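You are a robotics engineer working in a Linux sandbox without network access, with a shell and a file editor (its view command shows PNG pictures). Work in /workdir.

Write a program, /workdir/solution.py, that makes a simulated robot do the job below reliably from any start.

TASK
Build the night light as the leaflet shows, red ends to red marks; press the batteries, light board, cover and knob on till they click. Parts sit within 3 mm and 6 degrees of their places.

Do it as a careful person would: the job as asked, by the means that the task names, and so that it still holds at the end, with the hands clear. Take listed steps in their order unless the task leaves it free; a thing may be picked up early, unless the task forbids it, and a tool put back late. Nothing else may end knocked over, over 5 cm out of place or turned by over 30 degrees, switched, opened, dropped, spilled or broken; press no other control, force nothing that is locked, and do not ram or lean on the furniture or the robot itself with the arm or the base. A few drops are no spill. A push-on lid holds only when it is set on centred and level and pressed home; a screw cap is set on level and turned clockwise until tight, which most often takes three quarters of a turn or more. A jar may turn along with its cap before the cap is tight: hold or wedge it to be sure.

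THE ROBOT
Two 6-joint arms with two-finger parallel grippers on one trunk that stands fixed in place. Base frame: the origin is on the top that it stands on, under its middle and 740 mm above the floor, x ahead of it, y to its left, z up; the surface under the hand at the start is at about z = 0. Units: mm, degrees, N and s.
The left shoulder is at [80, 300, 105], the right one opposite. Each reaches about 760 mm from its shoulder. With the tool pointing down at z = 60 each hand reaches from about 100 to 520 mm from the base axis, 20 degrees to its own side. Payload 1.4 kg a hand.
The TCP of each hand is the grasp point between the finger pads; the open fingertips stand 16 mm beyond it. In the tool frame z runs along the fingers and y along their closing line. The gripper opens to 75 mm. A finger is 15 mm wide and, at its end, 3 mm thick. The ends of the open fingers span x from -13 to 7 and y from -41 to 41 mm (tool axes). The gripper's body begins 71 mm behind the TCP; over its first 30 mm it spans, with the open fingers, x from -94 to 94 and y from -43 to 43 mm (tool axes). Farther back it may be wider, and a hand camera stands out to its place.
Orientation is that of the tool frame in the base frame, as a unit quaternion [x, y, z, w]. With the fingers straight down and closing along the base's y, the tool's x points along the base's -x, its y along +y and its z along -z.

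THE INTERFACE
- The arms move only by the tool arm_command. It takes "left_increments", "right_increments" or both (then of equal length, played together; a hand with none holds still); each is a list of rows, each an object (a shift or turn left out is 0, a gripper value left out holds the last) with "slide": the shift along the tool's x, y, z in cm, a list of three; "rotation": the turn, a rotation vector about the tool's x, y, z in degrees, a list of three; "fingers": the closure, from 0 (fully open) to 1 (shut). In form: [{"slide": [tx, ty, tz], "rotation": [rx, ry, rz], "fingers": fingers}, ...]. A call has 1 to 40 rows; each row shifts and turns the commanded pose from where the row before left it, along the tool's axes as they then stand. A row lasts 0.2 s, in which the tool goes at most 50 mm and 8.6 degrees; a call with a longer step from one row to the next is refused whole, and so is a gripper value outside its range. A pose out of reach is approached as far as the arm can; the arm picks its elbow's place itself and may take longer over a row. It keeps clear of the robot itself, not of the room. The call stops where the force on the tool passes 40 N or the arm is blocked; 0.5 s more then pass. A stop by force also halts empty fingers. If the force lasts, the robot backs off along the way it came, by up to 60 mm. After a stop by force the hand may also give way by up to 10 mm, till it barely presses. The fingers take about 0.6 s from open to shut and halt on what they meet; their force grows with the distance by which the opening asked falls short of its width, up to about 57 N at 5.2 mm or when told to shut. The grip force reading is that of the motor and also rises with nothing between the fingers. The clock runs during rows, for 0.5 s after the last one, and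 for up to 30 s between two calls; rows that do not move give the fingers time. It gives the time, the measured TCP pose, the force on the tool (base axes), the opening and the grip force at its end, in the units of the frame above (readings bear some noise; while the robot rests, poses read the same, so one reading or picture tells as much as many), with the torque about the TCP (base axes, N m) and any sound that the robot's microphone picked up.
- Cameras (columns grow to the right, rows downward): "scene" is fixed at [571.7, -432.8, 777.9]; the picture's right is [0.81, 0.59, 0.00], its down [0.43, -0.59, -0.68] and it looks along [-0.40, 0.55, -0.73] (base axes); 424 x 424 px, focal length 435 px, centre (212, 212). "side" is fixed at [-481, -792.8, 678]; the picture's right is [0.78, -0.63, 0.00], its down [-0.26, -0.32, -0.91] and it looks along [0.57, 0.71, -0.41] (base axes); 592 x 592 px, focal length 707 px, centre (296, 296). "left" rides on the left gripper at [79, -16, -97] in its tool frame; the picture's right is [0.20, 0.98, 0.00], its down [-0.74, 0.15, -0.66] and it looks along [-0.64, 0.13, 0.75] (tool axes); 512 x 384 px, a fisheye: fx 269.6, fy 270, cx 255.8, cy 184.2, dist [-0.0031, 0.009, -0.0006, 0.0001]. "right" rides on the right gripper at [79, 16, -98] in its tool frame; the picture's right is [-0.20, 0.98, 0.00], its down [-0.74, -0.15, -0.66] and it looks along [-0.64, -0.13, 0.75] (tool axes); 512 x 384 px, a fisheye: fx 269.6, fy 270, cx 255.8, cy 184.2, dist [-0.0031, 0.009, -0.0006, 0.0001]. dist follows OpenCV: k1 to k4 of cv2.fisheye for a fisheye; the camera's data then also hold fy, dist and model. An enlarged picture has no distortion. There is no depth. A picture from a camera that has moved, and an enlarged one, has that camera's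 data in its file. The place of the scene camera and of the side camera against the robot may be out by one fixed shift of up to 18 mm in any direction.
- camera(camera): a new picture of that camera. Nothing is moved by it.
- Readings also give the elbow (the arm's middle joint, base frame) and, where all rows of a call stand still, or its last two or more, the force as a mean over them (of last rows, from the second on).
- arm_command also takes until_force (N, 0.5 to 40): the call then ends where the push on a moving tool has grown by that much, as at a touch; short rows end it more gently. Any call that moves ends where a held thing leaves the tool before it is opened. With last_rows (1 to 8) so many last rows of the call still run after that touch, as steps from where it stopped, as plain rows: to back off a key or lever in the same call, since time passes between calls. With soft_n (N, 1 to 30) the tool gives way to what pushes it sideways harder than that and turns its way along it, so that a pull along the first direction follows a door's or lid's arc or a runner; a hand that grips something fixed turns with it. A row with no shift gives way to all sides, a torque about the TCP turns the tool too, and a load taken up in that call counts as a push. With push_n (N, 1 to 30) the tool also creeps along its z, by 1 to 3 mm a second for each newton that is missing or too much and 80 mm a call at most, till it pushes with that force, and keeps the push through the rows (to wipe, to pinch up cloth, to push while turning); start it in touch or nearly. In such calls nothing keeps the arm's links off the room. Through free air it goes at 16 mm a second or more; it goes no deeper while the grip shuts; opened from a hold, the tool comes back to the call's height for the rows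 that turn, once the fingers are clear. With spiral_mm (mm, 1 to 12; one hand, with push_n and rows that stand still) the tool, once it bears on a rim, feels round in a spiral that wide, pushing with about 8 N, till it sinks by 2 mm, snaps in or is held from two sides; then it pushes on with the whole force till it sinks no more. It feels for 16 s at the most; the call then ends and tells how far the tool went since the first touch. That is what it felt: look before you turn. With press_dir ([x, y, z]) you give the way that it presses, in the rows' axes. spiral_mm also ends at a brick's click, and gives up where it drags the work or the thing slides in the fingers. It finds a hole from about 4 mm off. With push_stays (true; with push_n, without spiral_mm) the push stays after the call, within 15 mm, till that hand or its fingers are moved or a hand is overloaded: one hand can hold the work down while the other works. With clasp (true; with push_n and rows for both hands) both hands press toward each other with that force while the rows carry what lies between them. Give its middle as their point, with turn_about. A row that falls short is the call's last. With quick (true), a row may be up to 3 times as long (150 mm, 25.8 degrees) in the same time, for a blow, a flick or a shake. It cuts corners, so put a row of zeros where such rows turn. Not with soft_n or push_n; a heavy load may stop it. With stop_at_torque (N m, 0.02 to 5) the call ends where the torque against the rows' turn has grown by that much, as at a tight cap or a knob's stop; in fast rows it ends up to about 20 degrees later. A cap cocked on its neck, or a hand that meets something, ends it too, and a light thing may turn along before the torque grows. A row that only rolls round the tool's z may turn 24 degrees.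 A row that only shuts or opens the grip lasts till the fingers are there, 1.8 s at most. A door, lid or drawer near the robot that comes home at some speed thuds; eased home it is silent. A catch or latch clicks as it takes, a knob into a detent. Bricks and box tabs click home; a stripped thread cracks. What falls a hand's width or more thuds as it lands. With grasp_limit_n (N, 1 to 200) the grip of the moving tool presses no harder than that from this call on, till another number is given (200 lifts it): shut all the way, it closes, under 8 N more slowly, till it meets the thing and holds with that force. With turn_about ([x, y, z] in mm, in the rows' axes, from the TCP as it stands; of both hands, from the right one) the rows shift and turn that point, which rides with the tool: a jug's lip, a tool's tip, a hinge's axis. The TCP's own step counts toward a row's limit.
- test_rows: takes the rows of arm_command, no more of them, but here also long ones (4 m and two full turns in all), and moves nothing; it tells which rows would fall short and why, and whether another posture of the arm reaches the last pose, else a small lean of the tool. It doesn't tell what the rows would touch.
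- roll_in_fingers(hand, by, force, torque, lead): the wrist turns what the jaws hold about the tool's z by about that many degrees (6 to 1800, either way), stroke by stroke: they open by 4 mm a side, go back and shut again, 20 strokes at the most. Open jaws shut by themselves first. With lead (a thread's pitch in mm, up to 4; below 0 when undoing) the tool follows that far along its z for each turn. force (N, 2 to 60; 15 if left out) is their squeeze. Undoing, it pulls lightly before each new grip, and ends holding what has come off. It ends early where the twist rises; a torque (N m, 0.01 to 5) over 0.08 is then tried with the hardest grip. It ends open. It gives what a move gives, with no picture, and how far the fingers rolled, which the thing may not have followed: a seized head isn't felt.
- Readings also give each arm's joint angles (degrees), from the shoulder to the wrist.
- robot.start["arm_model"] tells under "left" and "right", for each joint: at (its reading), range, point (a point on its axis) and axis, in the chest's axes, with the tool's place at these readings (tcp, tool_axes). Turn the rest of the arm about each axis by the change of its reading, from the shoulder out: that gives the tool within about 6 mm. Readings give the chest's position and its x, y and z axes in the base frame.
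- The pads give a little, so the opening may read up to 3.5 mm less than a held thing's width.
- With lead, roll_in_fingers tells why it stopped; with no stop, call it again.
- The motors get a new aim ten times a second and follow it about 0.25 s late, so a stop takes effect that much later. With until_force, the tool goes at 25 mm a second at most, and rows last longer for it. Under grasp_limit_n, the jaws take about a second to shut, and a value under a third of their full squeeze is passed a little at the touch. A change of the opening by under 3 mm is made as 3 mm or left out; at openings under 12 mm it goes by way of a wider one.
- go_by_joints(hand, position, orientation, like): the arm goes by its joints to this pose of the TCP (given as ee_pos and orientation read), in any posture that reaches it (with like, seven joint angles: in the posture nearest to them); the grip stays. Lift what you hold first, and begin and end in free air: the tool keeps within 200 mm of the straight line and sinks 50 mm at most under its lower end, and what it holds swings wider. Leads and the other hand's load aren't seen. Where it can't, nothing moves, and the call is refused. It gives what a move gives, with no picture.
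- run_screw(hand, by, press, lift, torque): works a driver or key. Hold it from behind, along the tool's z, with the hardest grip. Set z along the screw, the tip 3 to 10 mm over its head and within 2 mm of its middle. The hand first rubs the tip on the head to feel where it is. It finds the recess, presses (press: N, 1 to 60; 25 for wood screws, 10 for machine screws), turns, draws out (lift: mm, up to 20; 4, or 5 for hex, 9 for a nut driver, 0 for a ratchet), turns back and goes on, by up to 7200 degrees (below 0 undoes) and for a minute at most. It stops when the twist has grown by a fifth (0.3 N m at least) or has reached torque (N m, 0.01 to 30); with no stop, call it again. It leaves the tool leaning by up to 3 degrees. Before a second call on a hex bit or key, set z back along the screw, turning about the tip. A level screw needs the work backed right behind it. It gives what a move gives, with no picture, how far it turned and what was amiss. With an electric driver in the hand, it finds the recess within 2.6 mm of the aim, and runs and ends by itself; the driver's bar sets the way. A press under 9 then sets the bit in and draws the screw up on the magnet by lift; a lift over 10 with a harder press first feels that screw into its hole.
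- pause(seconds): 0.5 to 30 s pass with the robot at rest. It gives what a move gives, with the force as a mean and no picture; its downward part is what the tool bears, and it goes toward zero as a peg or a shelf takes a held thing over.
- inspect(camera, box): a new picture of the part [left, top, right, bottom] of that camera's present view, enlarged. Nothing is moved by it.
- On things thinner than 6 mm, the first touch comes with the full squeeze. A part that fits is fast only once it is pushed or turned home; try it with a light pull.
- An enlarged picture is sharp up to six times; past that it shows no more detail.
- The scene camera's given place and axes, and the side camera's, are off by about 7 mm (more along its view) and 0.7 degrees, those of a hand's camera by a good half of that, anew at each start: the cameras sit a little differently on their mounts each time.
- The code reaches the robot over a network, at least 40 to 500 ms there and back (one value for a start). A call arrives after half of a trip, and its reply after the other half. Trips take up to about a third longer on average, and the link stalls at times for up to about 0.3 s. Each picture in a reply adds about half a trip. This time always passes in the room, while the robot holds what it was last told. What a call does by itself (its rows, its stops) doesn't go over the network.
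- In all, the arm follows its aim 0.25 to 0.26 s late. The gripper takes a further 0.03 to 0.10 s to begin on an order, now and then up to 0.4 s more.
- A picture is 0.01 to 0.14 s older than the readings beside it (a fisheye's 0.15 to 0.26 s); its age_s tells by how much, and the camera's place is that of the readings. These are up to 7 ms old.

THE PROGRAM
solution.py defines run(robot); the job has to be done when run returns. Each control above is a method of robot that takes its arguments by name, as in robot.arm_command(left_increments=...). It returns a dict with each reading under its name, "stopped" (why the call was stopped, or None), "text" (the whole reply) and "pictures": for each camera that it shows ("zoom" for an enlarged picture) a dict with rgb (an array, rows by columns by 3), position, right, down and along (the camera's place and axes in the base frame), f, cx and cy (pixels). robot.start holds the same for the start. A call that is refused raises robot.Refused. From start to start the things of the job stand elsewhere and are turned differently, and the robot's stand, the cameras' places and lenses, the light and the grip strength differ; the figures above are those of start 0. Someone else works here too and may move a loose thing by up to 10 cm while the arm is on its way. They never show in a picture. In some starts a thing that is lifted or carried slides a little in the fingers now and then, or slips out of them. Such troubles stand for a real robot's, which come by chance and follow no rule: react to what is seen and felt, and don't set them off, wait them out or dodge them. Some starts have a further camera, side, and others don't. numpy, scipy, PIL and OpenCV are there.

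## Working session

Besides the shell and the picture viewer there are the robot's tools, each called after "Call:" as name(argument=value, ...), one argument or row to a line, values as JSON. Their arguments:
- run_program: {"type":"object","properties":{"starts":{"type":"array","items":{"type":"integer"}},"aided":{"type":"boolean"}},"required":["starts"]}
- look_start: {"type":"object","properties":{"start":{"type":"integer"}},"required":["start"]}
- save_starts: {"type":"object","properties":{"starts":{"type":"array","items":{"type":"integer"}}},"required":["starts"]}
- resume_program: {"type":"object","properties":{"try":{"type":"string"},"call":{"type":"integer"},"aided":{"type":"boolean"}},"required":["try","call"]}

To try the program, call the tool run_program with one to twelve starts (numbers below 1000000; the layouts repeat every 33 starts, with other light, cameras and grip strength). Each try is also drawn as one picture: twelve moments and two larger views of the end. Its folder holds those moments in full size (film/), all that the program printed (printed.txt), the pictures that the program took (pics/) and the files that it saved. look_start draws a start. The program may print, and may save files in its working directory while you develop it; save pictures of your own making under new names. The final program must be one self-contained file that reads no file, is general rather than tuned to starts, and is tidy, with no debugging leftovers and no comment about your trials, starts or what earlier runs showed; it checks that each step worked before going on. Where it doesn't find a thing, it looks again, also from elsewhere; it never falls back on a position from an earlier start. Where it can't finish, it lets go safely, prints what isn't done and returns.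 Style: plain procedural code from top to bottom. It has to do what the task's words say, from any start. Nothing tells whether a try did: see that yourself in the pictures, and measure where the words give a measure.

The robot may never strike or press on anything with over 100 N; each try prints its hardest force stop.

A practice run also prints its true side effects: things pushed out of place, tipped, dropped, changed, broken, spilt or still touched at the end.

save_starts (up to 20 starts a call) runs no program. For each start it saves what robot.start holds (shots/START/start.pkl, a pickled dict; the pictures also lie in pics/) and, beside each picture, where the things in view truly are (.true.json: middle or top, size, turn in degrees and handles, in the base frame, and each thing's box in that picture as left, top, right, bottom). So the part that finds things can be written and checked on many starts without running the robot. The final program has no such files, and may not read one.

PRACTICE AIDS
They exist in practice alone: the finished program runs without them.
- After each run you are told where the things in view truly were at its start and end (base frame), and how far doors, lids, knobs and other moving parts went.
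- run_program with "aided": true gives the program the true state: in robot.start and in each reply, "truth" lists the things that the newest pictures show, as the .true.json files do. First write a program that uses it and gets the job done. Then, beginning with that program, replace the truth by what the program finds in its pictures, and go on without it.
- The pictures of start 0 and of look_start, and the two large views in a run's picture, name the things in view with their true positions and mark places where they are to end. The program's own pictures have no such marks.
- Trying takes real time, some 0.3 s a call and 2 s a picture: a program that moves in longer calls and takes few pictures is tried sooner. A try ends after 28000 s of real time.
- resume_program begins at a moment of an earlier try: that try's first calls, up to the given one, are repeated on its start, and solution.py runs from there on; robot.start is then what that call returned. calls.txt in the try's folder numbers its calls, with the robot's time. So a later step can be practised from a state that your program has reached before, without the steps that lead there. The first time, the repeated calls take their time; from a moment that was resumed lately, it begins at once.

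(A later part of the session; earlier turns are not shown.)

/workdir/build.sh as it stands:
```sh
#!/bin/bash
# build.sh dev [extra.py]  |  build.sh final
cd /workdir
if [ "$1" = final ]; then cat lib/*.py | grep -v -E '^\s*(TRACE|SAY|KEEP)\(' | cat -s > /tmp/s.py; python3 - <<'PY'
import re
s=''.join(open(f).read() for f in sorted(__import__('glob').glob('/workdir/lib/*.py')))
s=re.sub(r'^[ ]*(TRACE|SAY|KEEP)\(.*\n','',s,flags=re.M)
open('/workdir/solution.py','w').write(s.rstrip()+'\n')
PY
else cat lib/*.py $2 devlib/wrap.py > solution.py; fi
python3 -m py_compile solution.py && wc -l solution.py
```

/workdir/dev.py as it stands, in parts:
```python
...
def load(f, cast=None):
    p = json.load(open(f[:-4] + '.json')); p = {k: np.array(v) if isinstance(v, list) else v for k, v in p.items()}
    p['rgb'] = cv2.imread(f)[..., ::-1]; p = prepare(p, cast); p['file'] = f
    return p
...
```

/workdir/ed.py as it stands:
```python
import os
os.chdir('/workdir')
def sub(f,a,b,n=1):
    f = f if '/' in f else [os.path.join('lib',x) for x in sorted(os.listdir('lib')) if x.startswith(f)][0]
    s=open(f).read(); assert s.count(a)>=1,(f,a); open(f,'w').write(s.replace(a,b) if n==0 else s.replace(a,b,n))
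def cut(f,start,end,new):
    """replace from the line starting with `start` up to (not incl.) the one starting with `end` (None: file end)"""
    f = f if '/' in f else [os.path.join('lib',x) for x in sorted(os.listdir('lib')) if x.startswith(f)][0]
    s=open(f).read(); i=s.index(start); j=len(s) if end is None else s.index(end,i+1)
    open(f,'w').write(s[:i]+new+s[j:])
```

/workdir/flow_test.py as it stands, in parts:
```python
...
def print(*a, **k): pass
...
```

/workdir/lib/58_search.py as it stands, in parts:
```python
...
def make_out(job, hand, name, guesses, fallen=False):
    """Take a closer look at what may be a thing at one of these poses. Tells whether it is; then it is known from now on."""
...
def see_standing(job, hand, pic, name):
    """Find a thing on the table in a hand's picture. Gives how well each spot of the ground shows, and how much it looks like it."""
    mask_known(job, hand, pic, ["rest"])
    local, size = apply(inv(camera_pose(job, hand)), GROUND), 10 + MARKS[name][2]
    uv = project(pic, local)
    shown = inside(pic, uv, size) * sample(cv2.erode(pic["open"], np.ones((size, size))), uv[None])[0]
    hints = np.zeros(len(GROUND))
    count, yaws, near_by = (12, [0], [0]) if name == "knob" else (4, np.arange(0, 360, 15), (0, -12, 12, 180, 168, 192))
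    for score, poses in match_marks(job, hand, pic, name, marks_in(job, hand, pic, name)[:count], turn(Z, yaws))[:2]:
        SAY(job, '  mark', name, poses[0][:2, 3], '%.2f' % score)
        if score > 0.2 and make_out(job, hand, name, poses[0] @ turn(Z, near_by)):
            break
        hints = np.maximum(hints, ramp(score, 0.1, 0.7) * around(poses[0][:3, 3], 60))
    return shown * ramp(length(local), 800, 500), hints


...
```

View /workdir/v/b.png

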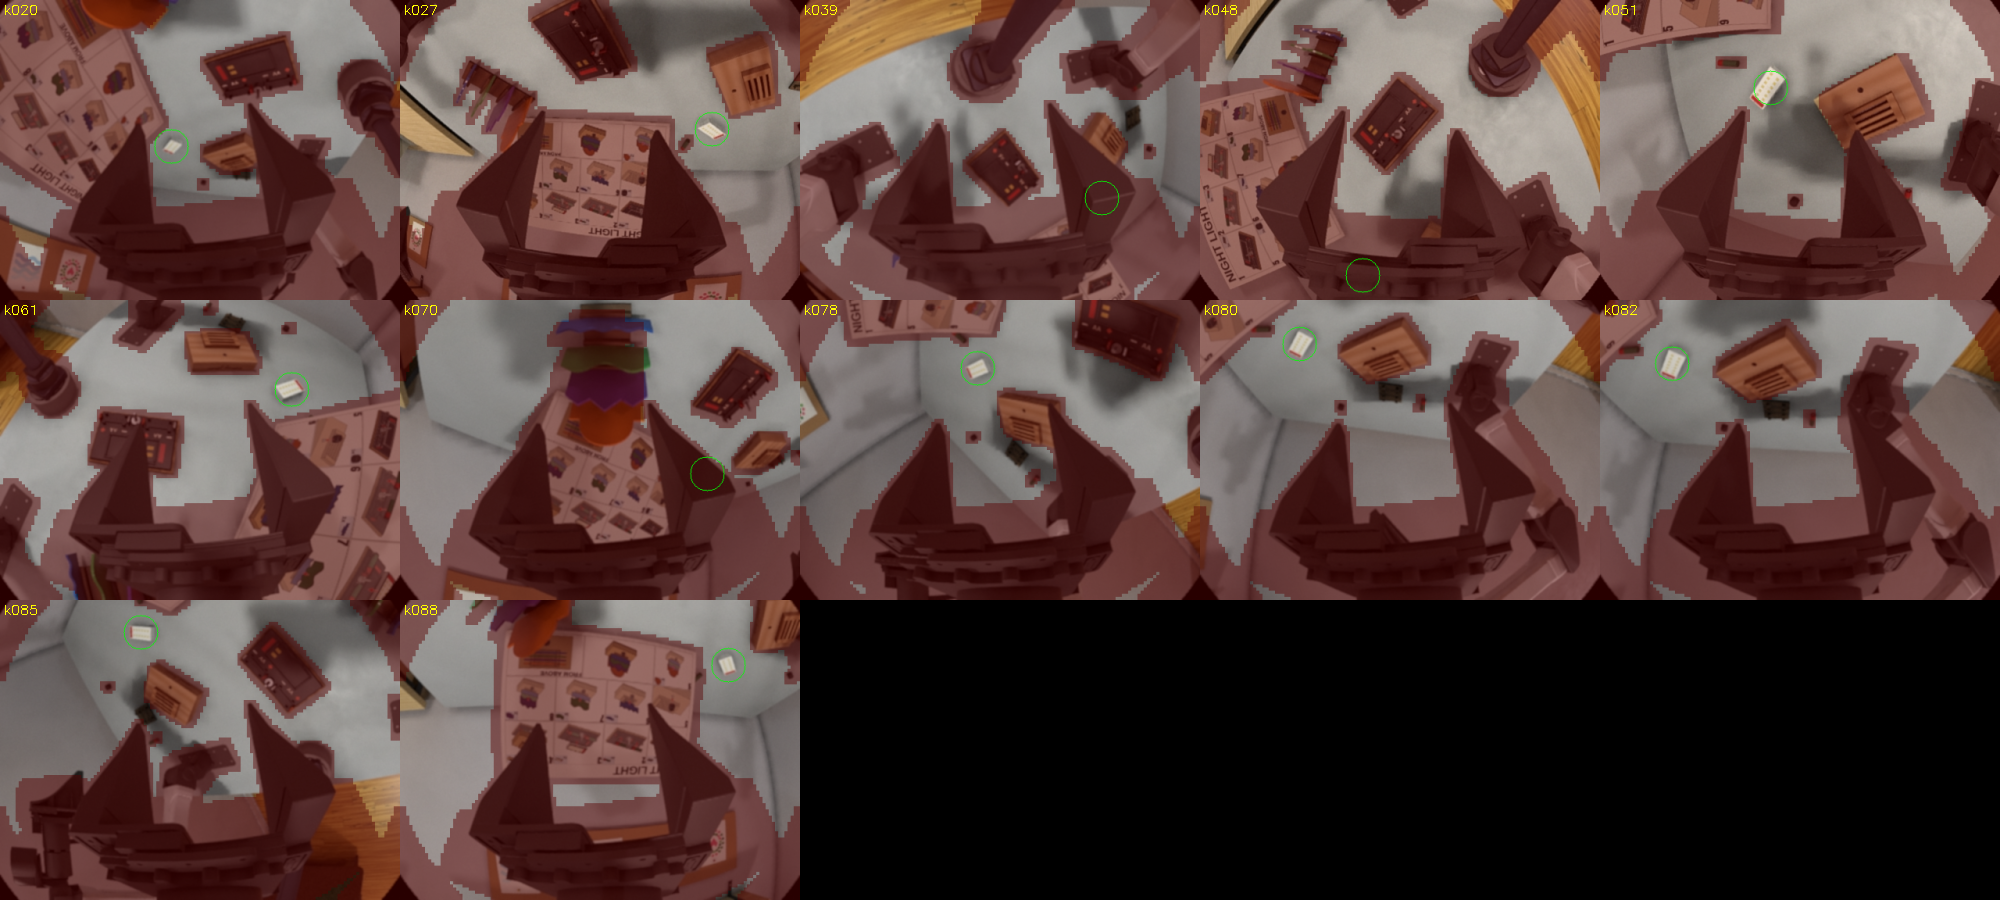

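View /workdir/v/a.png

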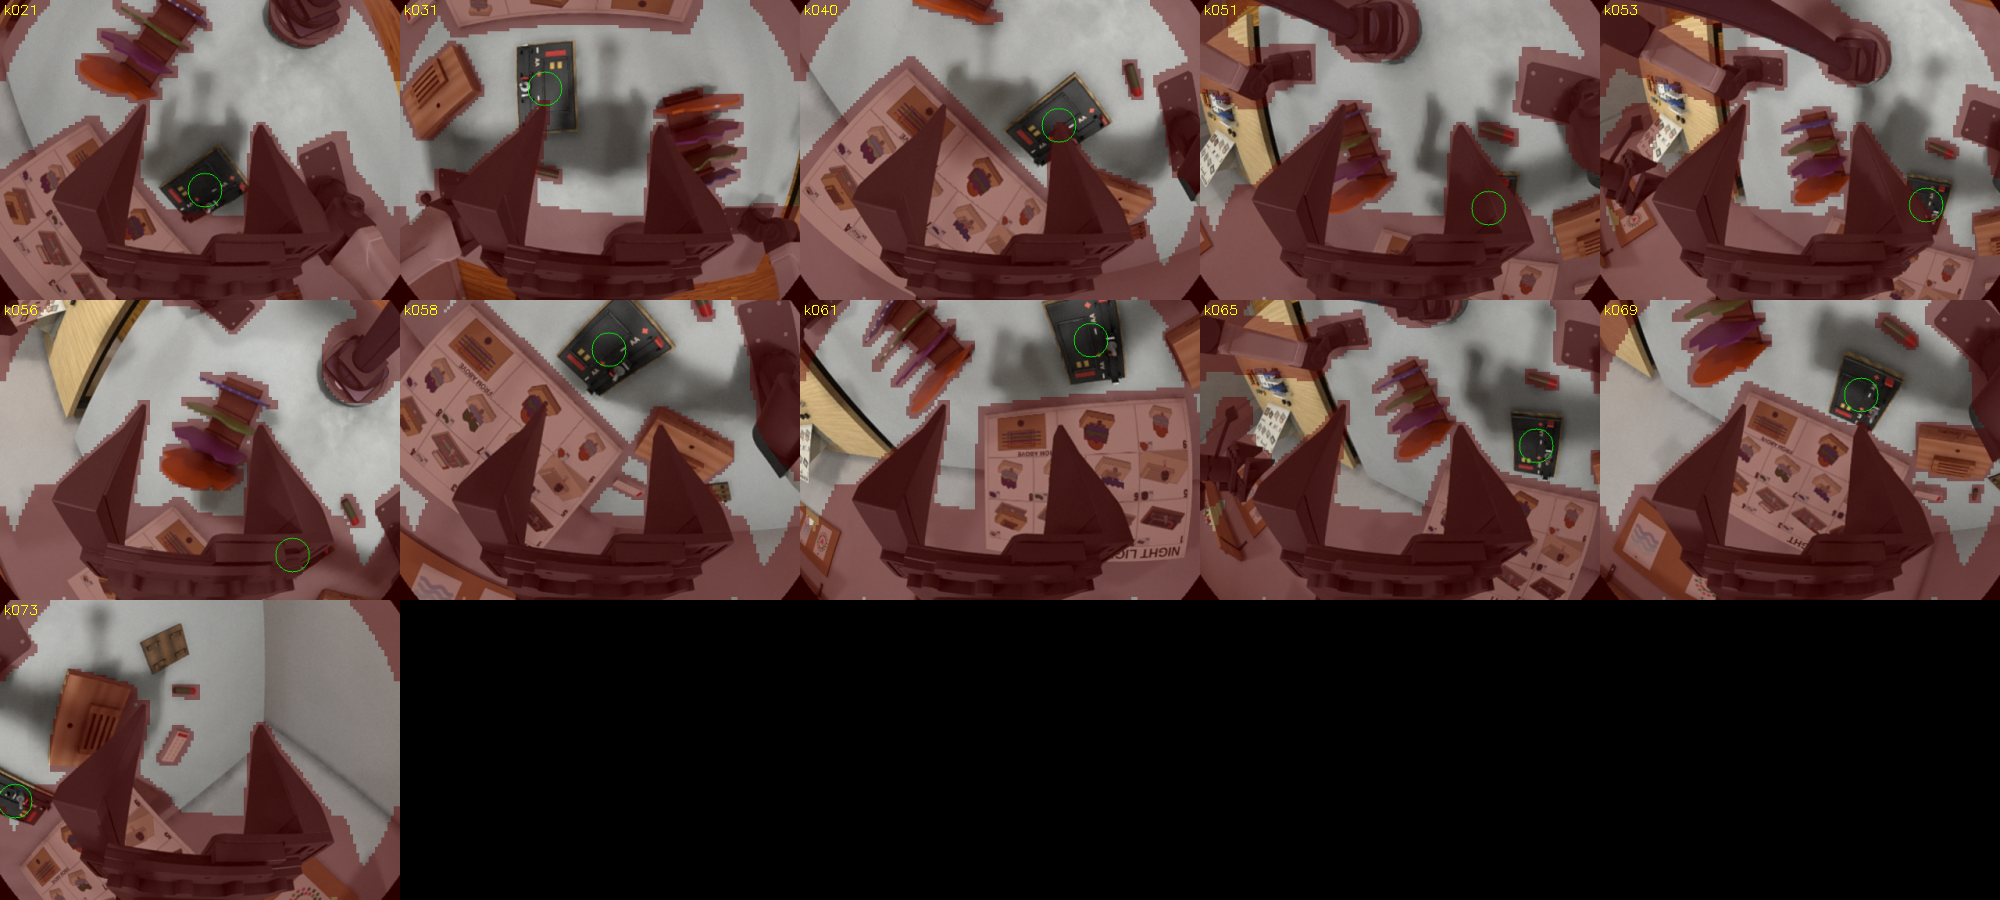

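```bash
cd /workdir; python - <<'E'
from ed import *
sub('58','''        if score > 0.2 and make_out(''','''        if score > 0.09 and make_out(''')
E
export OMP_NUM_THREADS=1 OPENBLAS_NUM_THREADS=1
time python find_test.py 051,050_start12 base,cover,board 2>&1 | tail; python - <<'E'
import pickle,numpy as np
np.set_printoptions(precision=0,suppress=True)
res=pickle.load(open('/tmp/find.pkl','rb'))
for r in res:
    if r[3]>=0.85 and r[5] is None or r[5] is not None and (np.hypot(*r[5][:2])>35 or abs(r[5][5])>12):
        print(r[2],r[0],r[1],'%.2f %.0f'%(r[3],r[4]),r[5],[ (a[2],a[3]) if a[0]=='  mark' else a for a in r[6]])
E
```

```text
base shown 0.3 0.6 n 11 found 0 wrong 0 cpu 2.2
base shown 0.6 0.85 n 31 found 2 wrong 0 cpu 3.1
base shown 0.85 1.01 n 81 found 9 wrong 0 cpu 3.2
cover shown 0.3 0.6 n 13 found 2 wrong 0 cpu 1.4
cover shown 0.6 0.85 n 13 found 4 wrong 0 cpu 1.1
cover shown 0.85 1.01 n 73 found 67 wrong 0 cpu 1.7
board shown 0.3 0.6 n 11 found 0 wrong 0 cpu 0.4
board shown 0.6 0.85 n 5 found 0 wrong 0 cpu 0.7
board shown 0.85 1.01 n 76 found 1 wrong 0 cpu 1.0
board 050_start120 025_right.png 1.00 401 None [(array([398., -27.]), '0.32'), ('found 0.39 False', 0.26, 63)]
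board 050_start120 034_left.png 1.00 461 None [(array([ 397., -113.]), '0.29')]
base 050_start120 044_right.png 1.00 371 None [(array([131., -96.]), '0.50'), ('found 0.55 False', 0.59, 143), (array([286., 416.]), '0.10'), ('found 0.02 False', 0.01, 3)]
board 050_start120 044_right.png 1.00 458 None [(array([398., -27.]), '0.29'), ('found 0.37 False', 0.14, 38), (array([297., -94.]), '0.25'), ('found 0.17 False', 0.05, 9)]
base 050_start120 048_right.png 1.00 386 None [(array([132., -91.]), '0.42'), ('found 0.51 False', 0.61, 210), (array([298., 418.]), '0.06')]
board 050_start120 048_right.png 1.00 424 None [(array([399., -23.]), '0.30'), ('found 0.37 False', 0.22, 59), (array([ 298., -128.]), '0.20')]
board 050_start121 025_right.png 1.00 546 None [(array([475., 159.]), '0.21'), ('found 0.29 False', 0.14, 28)]
board 050_start121 044_right.png 1.00 508 None [(array([478., 160.]), '0.21'), ('found 0.36 False', 0.18, 27)]
board 050_start121 052_right.png 1.00 599 None [(array([474., 156.]), '0.19'), ('found 0.29 False', 0.1, 21)]
base 050_start121 067_right.png 1.00 503 None [(array([ 333., -207.]), '0.46'), ('found 0.53 False', 0.51, 149), (array([ 101., -310.]), '0.13'), ('found 0.08 False', 0.03, 11)]
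base 050_start121 084_right.png 0.98 290 None [(array([ 331., -206.]), '0.33'), ('found 0.39 False', 0.67, 292), (array([  79., -305.]), '0.15')]
board 050_start121 084_right.png 0.98 511 None [(array([477., 162.]), '0.29'), ('found 0.27 False', 0.22, 27)]
board 050_start121 089_right.png 1.00 711 None [(array([478., 168.]), '0.10'), ('found 0.08 False', 0.16, 27)]
base 050_start121 103_right.png 0.89 338 None [(array([ 330., -207.]), '0.39'), ('found 0.47 False', 0.53, 207), (array([  57., -292.]), '0.16'), ('found 0.16 False', 0.15, 32)]
base 050_start121 107_right.png 0.86 285 None [(array([ 329., -209.]), '0.34'), ('found 0.41 False', 0.59, 198), (array([  65., -320.]), '0.14'), ('found 0.14 False', 0.09, 19)]
base 050_start121 112_right.png 1.00 375 None [(array([ 330., -206.]), '0.42'), ('found 0.49 False', 0.47, 208), (array([  90., -331.]), '0.15')]
base 050_start121 135_right.png 0.93 415 None [(array([ 330., -206.]), '0.48'), ('found 0.50 False', 0.39, 116), (array([  73., -331.]), '0.16')]
base 050_start121 179_right.png 0.98 321 None [(array([ 329., -204.]), '0.47'), ('found 0.49 False', 0.46, 203), (array([ 243., -355.]), '0.07')]
board 050_start121 179_right.png 1.00 600 None [(array([476., 164.]), '0.11'), ('found 0.11 False', 0.1, 16)]
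base 050_start121 184_right.png 0.98 336 None [(array([ 324., -202.]), '0.37'), ('found 0.49 False', 0.53, 162), (array([325., 404.]), '0.11'), ('found 0.03 False', 0.11, 26)]
board 050_start121 184_right.png 0.95 636 None []
base 050_start122 035_left.png 1.00 485 None [(array([ 200., -155.]), '0.29'), ('found 0.39 False', 0.47, 188), (array([ 337., -362.]), '0.07')]
board 050_start122 041_right.png 1.00 446 None [(array([ 66., 119.]), '0.33'), ('found 0.33 False', 0.15, 32)]
base 050_start122 045_right.png 0.96 312 None [(array([ 213., -163.]), '0.40'), ('found 0.44 False', 0.48, 198), (array([ 83., 304.]), '0.14'), ('found 0.15 False', 0.15, 47)]
board 050_start122 045_right.png 0.98 425 None [(array([ 69., 111.]), '0.29'), ('found 0.26 False', 0.19, 51)]
base 050_start123 036_left.png 0.97 405 None [(array([399., 202.]), '0.49'), ('found 0.59 False', 0.58, 179), (array([ 561., -412.]), '0.03')]
board 050_start123 036_left.png 1.00 637 None [(array([520., 598.]), '0.18'), ('found 0.30 False', 0.3, 50)]
base 050_start123 044_left.png 1.00 425 None [(array([398., 206.]), '0.39'), ('found 0.55 False', 0.66, 209), (array([137.,  80.]), '0.12'), ('found 0.02 False', 0.04, 9)]
base 050_start123 054_left.png 0.88 394 None [(array([400., 201.]), '0.43'), ('found 0.57 False', 0.55, 161), (array([ 77., 428.]), '0.14'), ('found 0.10 False', 0.16, 51)]
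base 050_start123 058_left.png 0.91 364 None [(array([396., 203.]), '0.45'), ('found 0.57 False', 0.64, 213)]
board 050_start123 062_left.png 1.00 595 None [(array([526., 595.]), '0.29'), ('found 0.36 False', 0.17, 36)]
base 050_start123 066_left.png 1.00 399 None [(array([406., 201.]), '0.42'), ('found 0.50 False', 0.59, 273), (array([235., 340.]), '0.11')]
base 050_start123 073_left.png 1.00 396 None [(array([398., 204.]), '0.47'), ('found 0.58 False', 0.6, 189), (array([283., 387.]), '0.09')]
board 050_start123 073_left.png 1.00 540 None [(array([515., 597.]), '0.25'), ('found 0.35 False', 0.15, 34)]
base 050_start124 029_left.png 1.00 423 None [(array([311.,  -1.]), '0.40'), ('found 0.54 False', 0.61, 228), (array([202., 126.]), '0.09')]
base 050_start124 040_left.png 1.00 454 None [(array([312.,   5.]), '0.50'), ('found 0.58 False', 0.49, 138), (array([183.,  92.]), '0.09'), ('found 0.08 False', 0.16, 23)]
board 050_start124 045_left.png 1.00 443 None [(array([426., 377.]), '0.38'), ('found 0.28 False', 0.21, 37)]
base 050_start124 052_left.png 0.99 391 None [(array([311.,   4.]), '0.52'), ('found 0.56 False', 0.61, 200), (array([370., 251.]), '0.20'), ('found 0.14 False', 0.08, 24)]
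base 050_start124 065_left.png 1.00 530 None [(array([309.,  -5.]), '0.43'), ('found 0.50 False', 0.66, 186), (array([721., 242.]), '0.11')]
board 050_start124 065_left.png 1.00 516 None [(array([386., 421.]), '0.34'), ('found 0.45 False', 0.38, 97)]
base 050_start125 025_right.png 1.00 393 None [(array([296., -46.]), '0.45'), ('found 0.54 False', 0.58, 278), (array([ 348., -205.]), '0.06')]
board 050_start125 025_right.png 1.00 510 None [(array([323., 236.]), '0.29'), ('found 0.32 False', 0.19, 39)]
base 050_start125 035_left.png 1.00 335 None [(array([305., -42.]), '0.42'), ('found 0.50 False', 0.64, 257), (array([122., 340.]), '0.17'), ('found 0.09 False', 0.1, 29)]
base 050_start125 043_left.png 0.99 385 None [(array([305., -41.]), '0.50'), ('found 0.55 False', 0.55, 178), (array([322., 107.]), '0.07')]
base 050_start125 045_left.png 0.89 563 None [(array([300., -28.]), '0.44'), ('found 0.50 False', 0.43, 129), (array([628., 267.]), '0.12'), ('found 0.09 False', 0.1, 23)]
board 050_start125 045_left.png 0.97 383 None [(array([319., 244.]), '0.36'), ('found 0.42 False', 0.38, 79)]
base 050_start125 049_left.png 1.00 426 None [(array([305., -47.]), '0.51'), ('found 0.57 False', 0.53, 189), (array([154., 370.]), '0.10'), ('found 0.10 False', 0.05, 17)]
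board 050_start125 058_left.png 1.00 503 None [(array([326., 239.]), '0.27'), ('found 0.39 False', 0.55, 105), (array([197., 331.]), '0.20'), ('found 0.18 False', 0.07, 13)]
base 050_start126 031_left.png 0.89 483 None [(array([ 279., -105.]), '0.44'), ('found 0.57 False', 0.46, 139), (array([ 90., 153.]), '0.14')]
base 050_start126 035_right.png 0.98 366 None [(array([ 280., -105.]), '0.46'), ('found 0.47 False', 0.66, 178), (array([-151.,  260.]), '0.12'), ('found 0.12 False', 0.09, 24)]
board 050_start126 035_right.png 0.99 454 None [(array([ 432., -136.]), '0.33'), ('found 0.38 False', 0.39, 77)]
base 050_start126 047_left.png 1.00 451 None [(array([ 273., -114.]), '0.42'), ('found 0.50 False', 0.43, 149)]
cover 050_start126 047_left.png 0.89 353 None [(array([320., 120.]), '0.45'), (array([-125.,  118.]), '0.36'), ('found 0.30 False', 0.14, 33)]
board 050_start126 047_left.png 1.00 480 None [(array([ 358., -131.]), '0.30'), ('found 0.35 False', 0.14, 19)]
board 050_start126 051_left.png 0.95 490 None [(array([ 414., -132.]), '0.23'), ('found 0.34 False', 0.21, 46)]
board 050_start126 055_right.png 1.00 500 None [(array([ 436., -146.]), '0.33'), ('found 0.46 False', 0.61, 119)]
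base 050_start127 044_left.png 1.00 348 None [(array([279., 191.]), '0.39'), ('found 0.53 False', 0.59, 224), (array([162., 339.]), '0.13'), ('found 0.09 False', 0.06, 24)]
base 050_start127 058_left.png 0.98 365 None [(array([280., 190.]), '0.36'), ('found 0.49 False', 0.63, 231), (array([338.,  13.]), '0.11')]
board 050_start127 064_left.png 1.00 410 None [(array([441., 525.]), '0.36'), ('found 0.41 False', 0.43, 89)]
board 050_start127 080_left.png 0.97 452 None [(array([439., 524.]), '0.32'), ('found 0.39 False', 0.22, 48)]
board 050_start127 083_left.png 1.00 454 None [(array([443., 527.]), '0.34'), ('found 0.40 False', 0.27, 58)]
base 050_start127 091_left.png 0.98 349 None [(array([278., 192.]), '0.32'), ('found 0.49 False', 0.6, 228), (array([331.,   4.]), '0.08')]
board 050_start127 091_left.png 0.90 621 None [(array([392., 562.]), '0.31')]
base 050_start127 096_left.png 1.00 412 None [(array([284., 195.]), '0.38'), ('found 0.54 False', 0.64, 237), (array([256.,  22.]), '0.14'), ('found 0.11 False', 0.08, 22)]
board 050_start127 096_left.png 0.96 697 None [(array([443., 524.]), '0.24'), ('found 0.36 False', 0.24, 34)]
base 050_start127 106_left.png 0.98 410 None [(array([279., 196.]), '0.41'), ('found 0.49 False', 0.57, 180), (array([179., 355.]), '0.12')]
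base 050_start128 025_right.png 0.99 419 None [(array([310., -92.]), '0.53'), ('found 0.60 False', 0.61, 182), (array([ 799., -505.]), '0.04')]
base 050_start128 035_left.png 1.00 469 None [(array([ 308., -102.]), '0.30'), ('found 0.44 False', 0.54, 199), (array([ 32., 555.]), '0.12'), ('found 0.15 False', 0.21, 30)]
board 050_start128 035_left.png 1.00 461 None [(array([  78., -162.]), '0.33'), (array([ 97., -89.]), '0.32'), ('found 0.36 False', 0.37, 78)]
board 050_start128 045_right.png 1.00 419 None [(array([ 94., -77.]), '0.39'), ('found 0.42 False', 0.47, 102)]
base 050_start128 048_right.png 1.00 329 None [(array([313., -90.]), '0.48'), ('found 0.53 False', 0.64, 228), (array([177., 553.]), '0.11')]
board 050_start128 048_right.png 0.93 335 None [(array([ 96., -73.]), '0.47'), ('found 0.52 False', 0.68, 157)]
base 050_start129 041_left.png 1.00 450 None [(array([173.,  23.]), '0.35'), ('found 0.42 False', 0.48, 173), (array([426., 298.]), '0.08')]
cover 050_start129 041_left.png 1.00 395 None [(array([412.,  13.]), '0.59'), ('found 0.62 False', 0.7, 257), (array([-132.,  109.]), '0.38'), ('found 0.36 False', 0.18, 30)]
board 050_start129 046_right.png 0.91 636 None [(array([463., 212.]), '0.11'), ('found 0.19 False', 0.23, 47)]
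board 050_start129 050_left.png 1.00 363 None [(array([454., 181.]), '0.41'), ('found 0.41 False', 0.41, 103)]
board 050_start129 054_left.png 0.99 404 None [(array([456., 187.]), '0.30'), ('found 0.37 False', 0.13, 27)]
base 051_start110 025_right.png 1.00 386 None [(array([214.,  -7.]), '0.50'), ('found 0.54 False', 0.49, 173), (array([228., 423.]), '0.13')]
cover 051_start110 025_right.png 0.94 588 None [(array([270., 279.]), '0.58'), ('found 0.61 False', 0.28, 67), (array([-42., -21.]), '0.09')]
board 051_start110 025_right.png 1.00 642 None []
base 051_start110 034_left.png 0.95 318 None [(array([224., -14.]), '0.43'), ('found 0.49 False', 0.57, 226), (array([187., 268.]), '0.05')]
board 051_start110 034_left.png 1.00 537 None [(array([464., 259.]), '0.16'), ('found 0.27 False', 0.18, 36)]
base 051_start110 051_right.png 0.98 437 None [(array([210.,  -6.]), '0.40'), ('found 0.48 False', 0.36, 136), (array([290., 423.]), '0.14'), ('found 0.09 False', 0.11, 26)]
base 051_start110 058_left.png 0.91 374 None [(array([280.,   9.]), '0.16')]
base 051_start110 063_left.png 1.00 373 None [(array([223., -13.]), '0.44'), ('found 0.50 False', 0.63, 280), (array([256., 164.]), '0.11')]
board 051_start110 066_left.png 1.00 392 None [(array([467., 267.]), '0.36'), ('found 0.47 False', 0.3, 77)]
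board 051_start110 080_right.png 1.00 520 None [(array([131., 433.]), '0.24'), ('found 0.27 False', 0.08, 12), (array([449., 263.]), '0.18'), ('found 0.33 False', 0.22, 38)]
base 051_start110 085_left.png 0.99 360 None [(array([219.,  -9.]), '0.46'), ('found 0.48 False', 0.58, 237), (array([ 331., -596.]), '0.04')]
base 051_start110 088_left.png 1.00 396 None [(array([221., -16.]), '0.38'), ('found 0.50 False', 0.59, 223)]
base 051_start110 092_right.png 1.00 435 None [(array([211., -13.]), '0.48'), ('found 0.56 False', 0.55, 147), (array([174., 364.]), '0.12')]
cover 051_start110 092_right.png 1.00 661 None [(array([271., 273.]), '0.56'), ('found 0.62 False', 0.46, 96), (array([ 691., -720.]), '0.27')]
base 051_start110 095_right.png 1.00 371 None [(array([212.,  -4.]), '0.42'), ('found 0.53 False', 0.59, 291), (array([336., 423.]), '0.20'), ('found 0.08 False', 0.05, 13)]
cover 051_start110 095_right.png 0.97 510 None [(array([269., 275.]), '0.54'), ('found 0.56 False', 0.68, 228), (array([-119., -466.]), '0.27')]
base 051_start110 102_right.png 0.92 340 None [(array([210.,  -7.]), '0.30'), ('found 0.32 False', 0.57, 224), (array([319., 440.]), '0.13'), ('found 0.11 False', 0.03, 10)]
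board 051_start110 102_right.png 1.00 552 None [(array([462., 264.]), '0.11'), ('found 0.21 False', 0.08, 17)]
board 051_start110 104_right.png 1.00 493 None [(array([199., 449.]), '0.26'), ('found 0.27 False', 0.06, 9), (array([459., 267.]), '0.16'), ('found 0.28 False', 0.2, 43)]
board 051_start110 107_right.png 1.00 441 None [(array([459., 267.]), '0.20'), ('found 0.27 False', 0.23, 47)]
base 051_start110 110_right.png 1.00 418 None [(array([213.,  -7.]), '0.30'), ('found 0.36 False', 0.5, 194), (array([295., 425.]), '0.13'), ('found 0.09 False', 0.07, 19)]
board 051_start110 110_right.png 1.00 584 None [(array([459., 269.]), '0.15'), ('found 0.23 False', 0.21, 44)]
board 051_start110 114_right.png 1.00 601 None [(array([461., 256.]), '0.07')]
base 051_start112 037_left.png 0.95 506 None [(array([ 259., -179.]), '0.40'), ('found 0.50 False', 0.52, 155), (array([244., 137.]), '0.14')]
board 051_start112 037_left.png 1.00 507 None [(array([143., 364.]), '0.34')]
base 051_start112 047_right.png 0.88 312 None [(array([ 283., -178.]), '0.44'), ('found 0.42 False', 0.38, 131), (array([ 587., -798.]), '0.05')]
board 051_start112 052_right.png 0.95 616 None [(array([341., 191.]), '0.27'), ('found 0.29 False', 0.13, 30)]
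board 051_start112 057_right.png 1.00 674 None [(array([304., 222.]), '0.35'), ('found 0.37 False', 0.05, 8), (array([239., 381.]), '0.26'), ('found 0.32 False', 0.29, 43)]
base 051_start116 024_right.png 1.00 308 None [(array([ 357., -188.]), '0.49'), ('found 0.54 False', 0.61, 232), (array([314., 417.]), '0.13'), ('found 0.16 False', 0.12, 26)]
board 051_start116 024_right.png 1.00 416 None [(array([318.,  32.]), '0.39'), ('found 0.45 False', 0.31, 68)]
base 051_start116 035_left.png 0.91 539 None [(array([ 350., -193.]), '0.44'), ('found 0.59 False', 0.49, 207), (array([218., 381.]), '0.18'), ('found 0.12 False', 0.05, 14)]
board 051_start116 035_left.png 0.95 456 None [(array([310.,  25.]), '0.37'), ('found 0.44 False', 0.37, 94), (array([176., 305.]), '0.24'), ('found 0.25 False', 0.05, 12)]
base 051_start116 040_right.png 1.00 354 None [(array([ 359., -183.]), '0.51'), ('found 0.57 False', 0.57, 199), (array([ 286., -364.]), '0.09')]
base 051_start116 045_right.png 1.00 401 None [(array([ 362., -194.]), '0.50'), ('found 0.58 False', 0.59, 186), (array([ 83., 304.]), '0.14'), ('found 0.15 False', 0.16, 51)]
board 051_start116 045_right.png 0.99 454 None [(array([253.,  34.]), '0.31'), ('found 0.38 False', 0.23, 33)]
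board 051_start116 049_right.png 1.00 430 None [(array([318.,  32.]), '0.32'), ('found 0.42 False', 0.64, 138)]
board 051_start121 025_right.png 1.00 544 None [(array([478., 158.]), '0.21'), ('found 0.25 False', 0.16, 31)]
board 051_start121 037_right.png 1.00 586 None [(array([477., 152.]), '0.17'), ('found 0.27 False', 0.17, 35)]
base 051_start121 051_right.png 1.00 329 None [(array([ 329., -208.]), '0.43'), ('found 0.50 False', 0.64, 245), (array([ 221., -401.]), '0.12')]
base 051_start121 061_right.png 1.00 416 None [(array([ 327., -204.]), '0.42'), ('found 0.50 False', 0.55, 252), (array([ 76., 274.]), '0.14'), ('found 0.13 False', 0.16, 46)]
board 051_start121 061_right.png 1.00 607 None [(array([476., 154.]), '0.21'), ('found 0.31 False', 0.18, 28)]
base 051_start121 064_right.png 0.94 386 None [(array([ 329., -203.]), '0.31'), ('found 0.36 False', 0.6, 262), (array([100., 294.]), '0.14'), ('found 0.13 False', 0.11, 20)]
board 051_start127 057_left.png 0.96 393 None [(array([435., 530.]), '0.38'), ('found 0.39 False', 0.33, 68)]
board 051_start127 062_left.png 1.00 350 None [(array([396., 581.]), '0.38'), ('found 0.43 False', 0.16, 37)]
board 051_start127 075_left.png 0.96 550 None [(array([438., 532.]), '0.30'), ('found 0.35 False', 0.15, 29)]
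base 051_start127 079_left.png 0.93 320 None [(array([275., 192.]), '0.33'), ('found 0.34 False', 0.64, 287), (array([ 570., -421.]), '0.05')]
base 051_start127 083_left.png 1.00 434 None [(array([282., 200.]), '0.32'), ('found 0.54 False', 0.54, 211)]
base 051_start127 088_left.png 0.92 361 None [(array([285., 200.]), '0.31'), ('found 0.53 False', 0.62, 252), (array([144., 344.]), '0.11'), ('found 0.18 False', 0.07, 20)]
board 051_start127 088_left.png 0.96 620 None [(array([446., 537.]), '0.27'), ('found 0.35 False', 0.19, 34)]
board 051_start127 093_left.png 1.00 483 None [(array([424., 521.]), '0.33'), ('found 0.42 False', 0.24, 55)]
board 051_start127 097_left.png 1.00 582 None [(array([426., 524.]), '0.29'), ('found 0.38 False', 0.27, 57)]
base 051_start68 050_left.png 0.94 303 None [(array([187., 216.]), '0.24'), ('found 0.29 False', 0.67, 303), (array([ 520., -302.]), '0.06')]
board 051_start68 059_left.png 1.00 446 None [(array([489., 541.]), '0.39'), ('found 0.40 False', 0.26, 58)]
board 051_start68 070_left.png 1.00 573 None [(array([489., 538.]), '0.26'), ('found 0.38 False', 0.09, 18)]
base 051_start68 074_left.png 1.00 342 None [(array([186., 210.]), '0.31'), ('found 0.50 False', 0.55, 235), (array([121., 391.]), '0.13'), ('found 0.09 False', 0.15, 60)]
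board 051_start68 083_left.png 1.00 472 None [(array([489., 541.]), '0.30'), ('found 0.40 False', 0.13, 32)]
board 051_start68 088_left.png 1.00 409 None [(array([491., 536.]), '0.42'), ('found 0.46 False', 0.56, 141)]
board 051_start76 031_left.png 1.00 418 None [(array([357., 419.]), '0.33'), ('found 0.39 False', 0.18, 45)]
base 051_start76 036_left.png 1.00 429 None [(array([300., 207.]), '0.48'), ('found 0.56 False', 0.6, 155), (array([293., 355.]), '0.08')]
board 051_start76 051_left.png 1.00 424 None [(array([353., 421.]), '0.34'), ('found 0.39 False', 0.11, 29)]
board 051_start76 055_left.png 1.00 386 None [(array([354., 414.]), '0.28'), ('found 0.33 False', 0.25, 56)]
base 051_start76 057_left.png 1.00 386 None [(array([299., 204.]), '0.51'), ('found 0.56 False', 0.58, 227), (array([208.,  94.]), '0.07')]
base 051_start76 062_left.png 1.00 360 None [(array([302., 207.]), '0.55'), ('found 0.59 False', 0.56, 178), (array([143., 411.]), '0.13'), ('found 0.08 False', 0.05, 8)]
cover 051_start76 062_left.png 1.00 721 None [(array([454., 674.]), '0.56'), ('found 0.67 False', 0.6, 86), (array([ 622., -479.]), '0.43'), ('found 0.44 False', 0.2, 33)]
board 051_start76 062_left.png 1.00 495 None [(array([357., 411.]), '0.07')]
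board 051_start93 025_right.png 0.98 503 None [(array([ 426., -134.]), '0.33'), ('found 0.40 False', 0.37, 72)]
base 051_start93 037_left.png 0.93 478 None [(array([ 259., -119.]), '0.42'), ('found 0.54 False', 0.5, 156), (array([  32., -235.]), '0.18'), ('found 0.16 False', 0.19, 34)]
board 051_start93 037_left.png 0.93 547 None [(array([ 407., -154.]), '0.28'), ('found 0.35 False', 0.21, 39), (array([180., 162.]), '0.18'), ('found 0.21 False', 0.16, 44)]
base 051_start93 058_right.png 1.00 356 None [(array([272., -99.]), '0.47'), ('found 0.54 False', 0.67, 269), (array([305., 428.]), '0.13'), ('found 0.26 False', 0.29, 34)]
board 051_start93 058_right.png 0.96 443 None [(array([ 423., -125.]), '0.34'), ('found 0.39 False', 0.29, 69), (array([341., 339.]), '0.33'), ('found 0.30 False', 0.1, 18)]
base 051_start93 066_left.png 1.00 372 None [(array([ 271., -113.]), '0.51'), ('found 0.54 False', 0.57, 192), (array([-9., 20.]), '0.11'), ('found 0.11 False', 0.12, 33)]
base 051_start93 070_left.png 1.00 460 None [(array([ 269., -103.]), '0.45'), ('found 0.53 False', 0.52, 176), (array([223., 167.]), '0.11'), ('found 0.05 False', 0.04, 8)]
board 051_start93 070_left.png 0.99 522 None [(array([ 414., -139.]), '0.33'), ('found 0.43 False', 0.29, 57), (array([130., 154.]), '0.22')]
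board 051_start93 075_left.png 0.98 471 None [(array([ 402., -144.]), '0.29'), ('found 0.41 False', 0.3, 63), (array([371., 346.]), '0.28'), ('found 0.23 False', 0.05, 12)]
base 051_start93 081_right.png 1.00 542 None [(array([ 273., -104.]), '0.27'), ('found 0.36 False', 0.61, 223), (array([ 87., 137.]), '0.17')]
board 051_start93 081_right.png 1.00 546 None [(array([ 426., -125.]), '0.30'), ('found 0.39 False', 0.23, 59)]
real	5m53.292s
user	10m44.993s
sys	0m3.124s
```

```bash
cd /workdir; ./build.sh dev
```

```text
2352 solution.py
```

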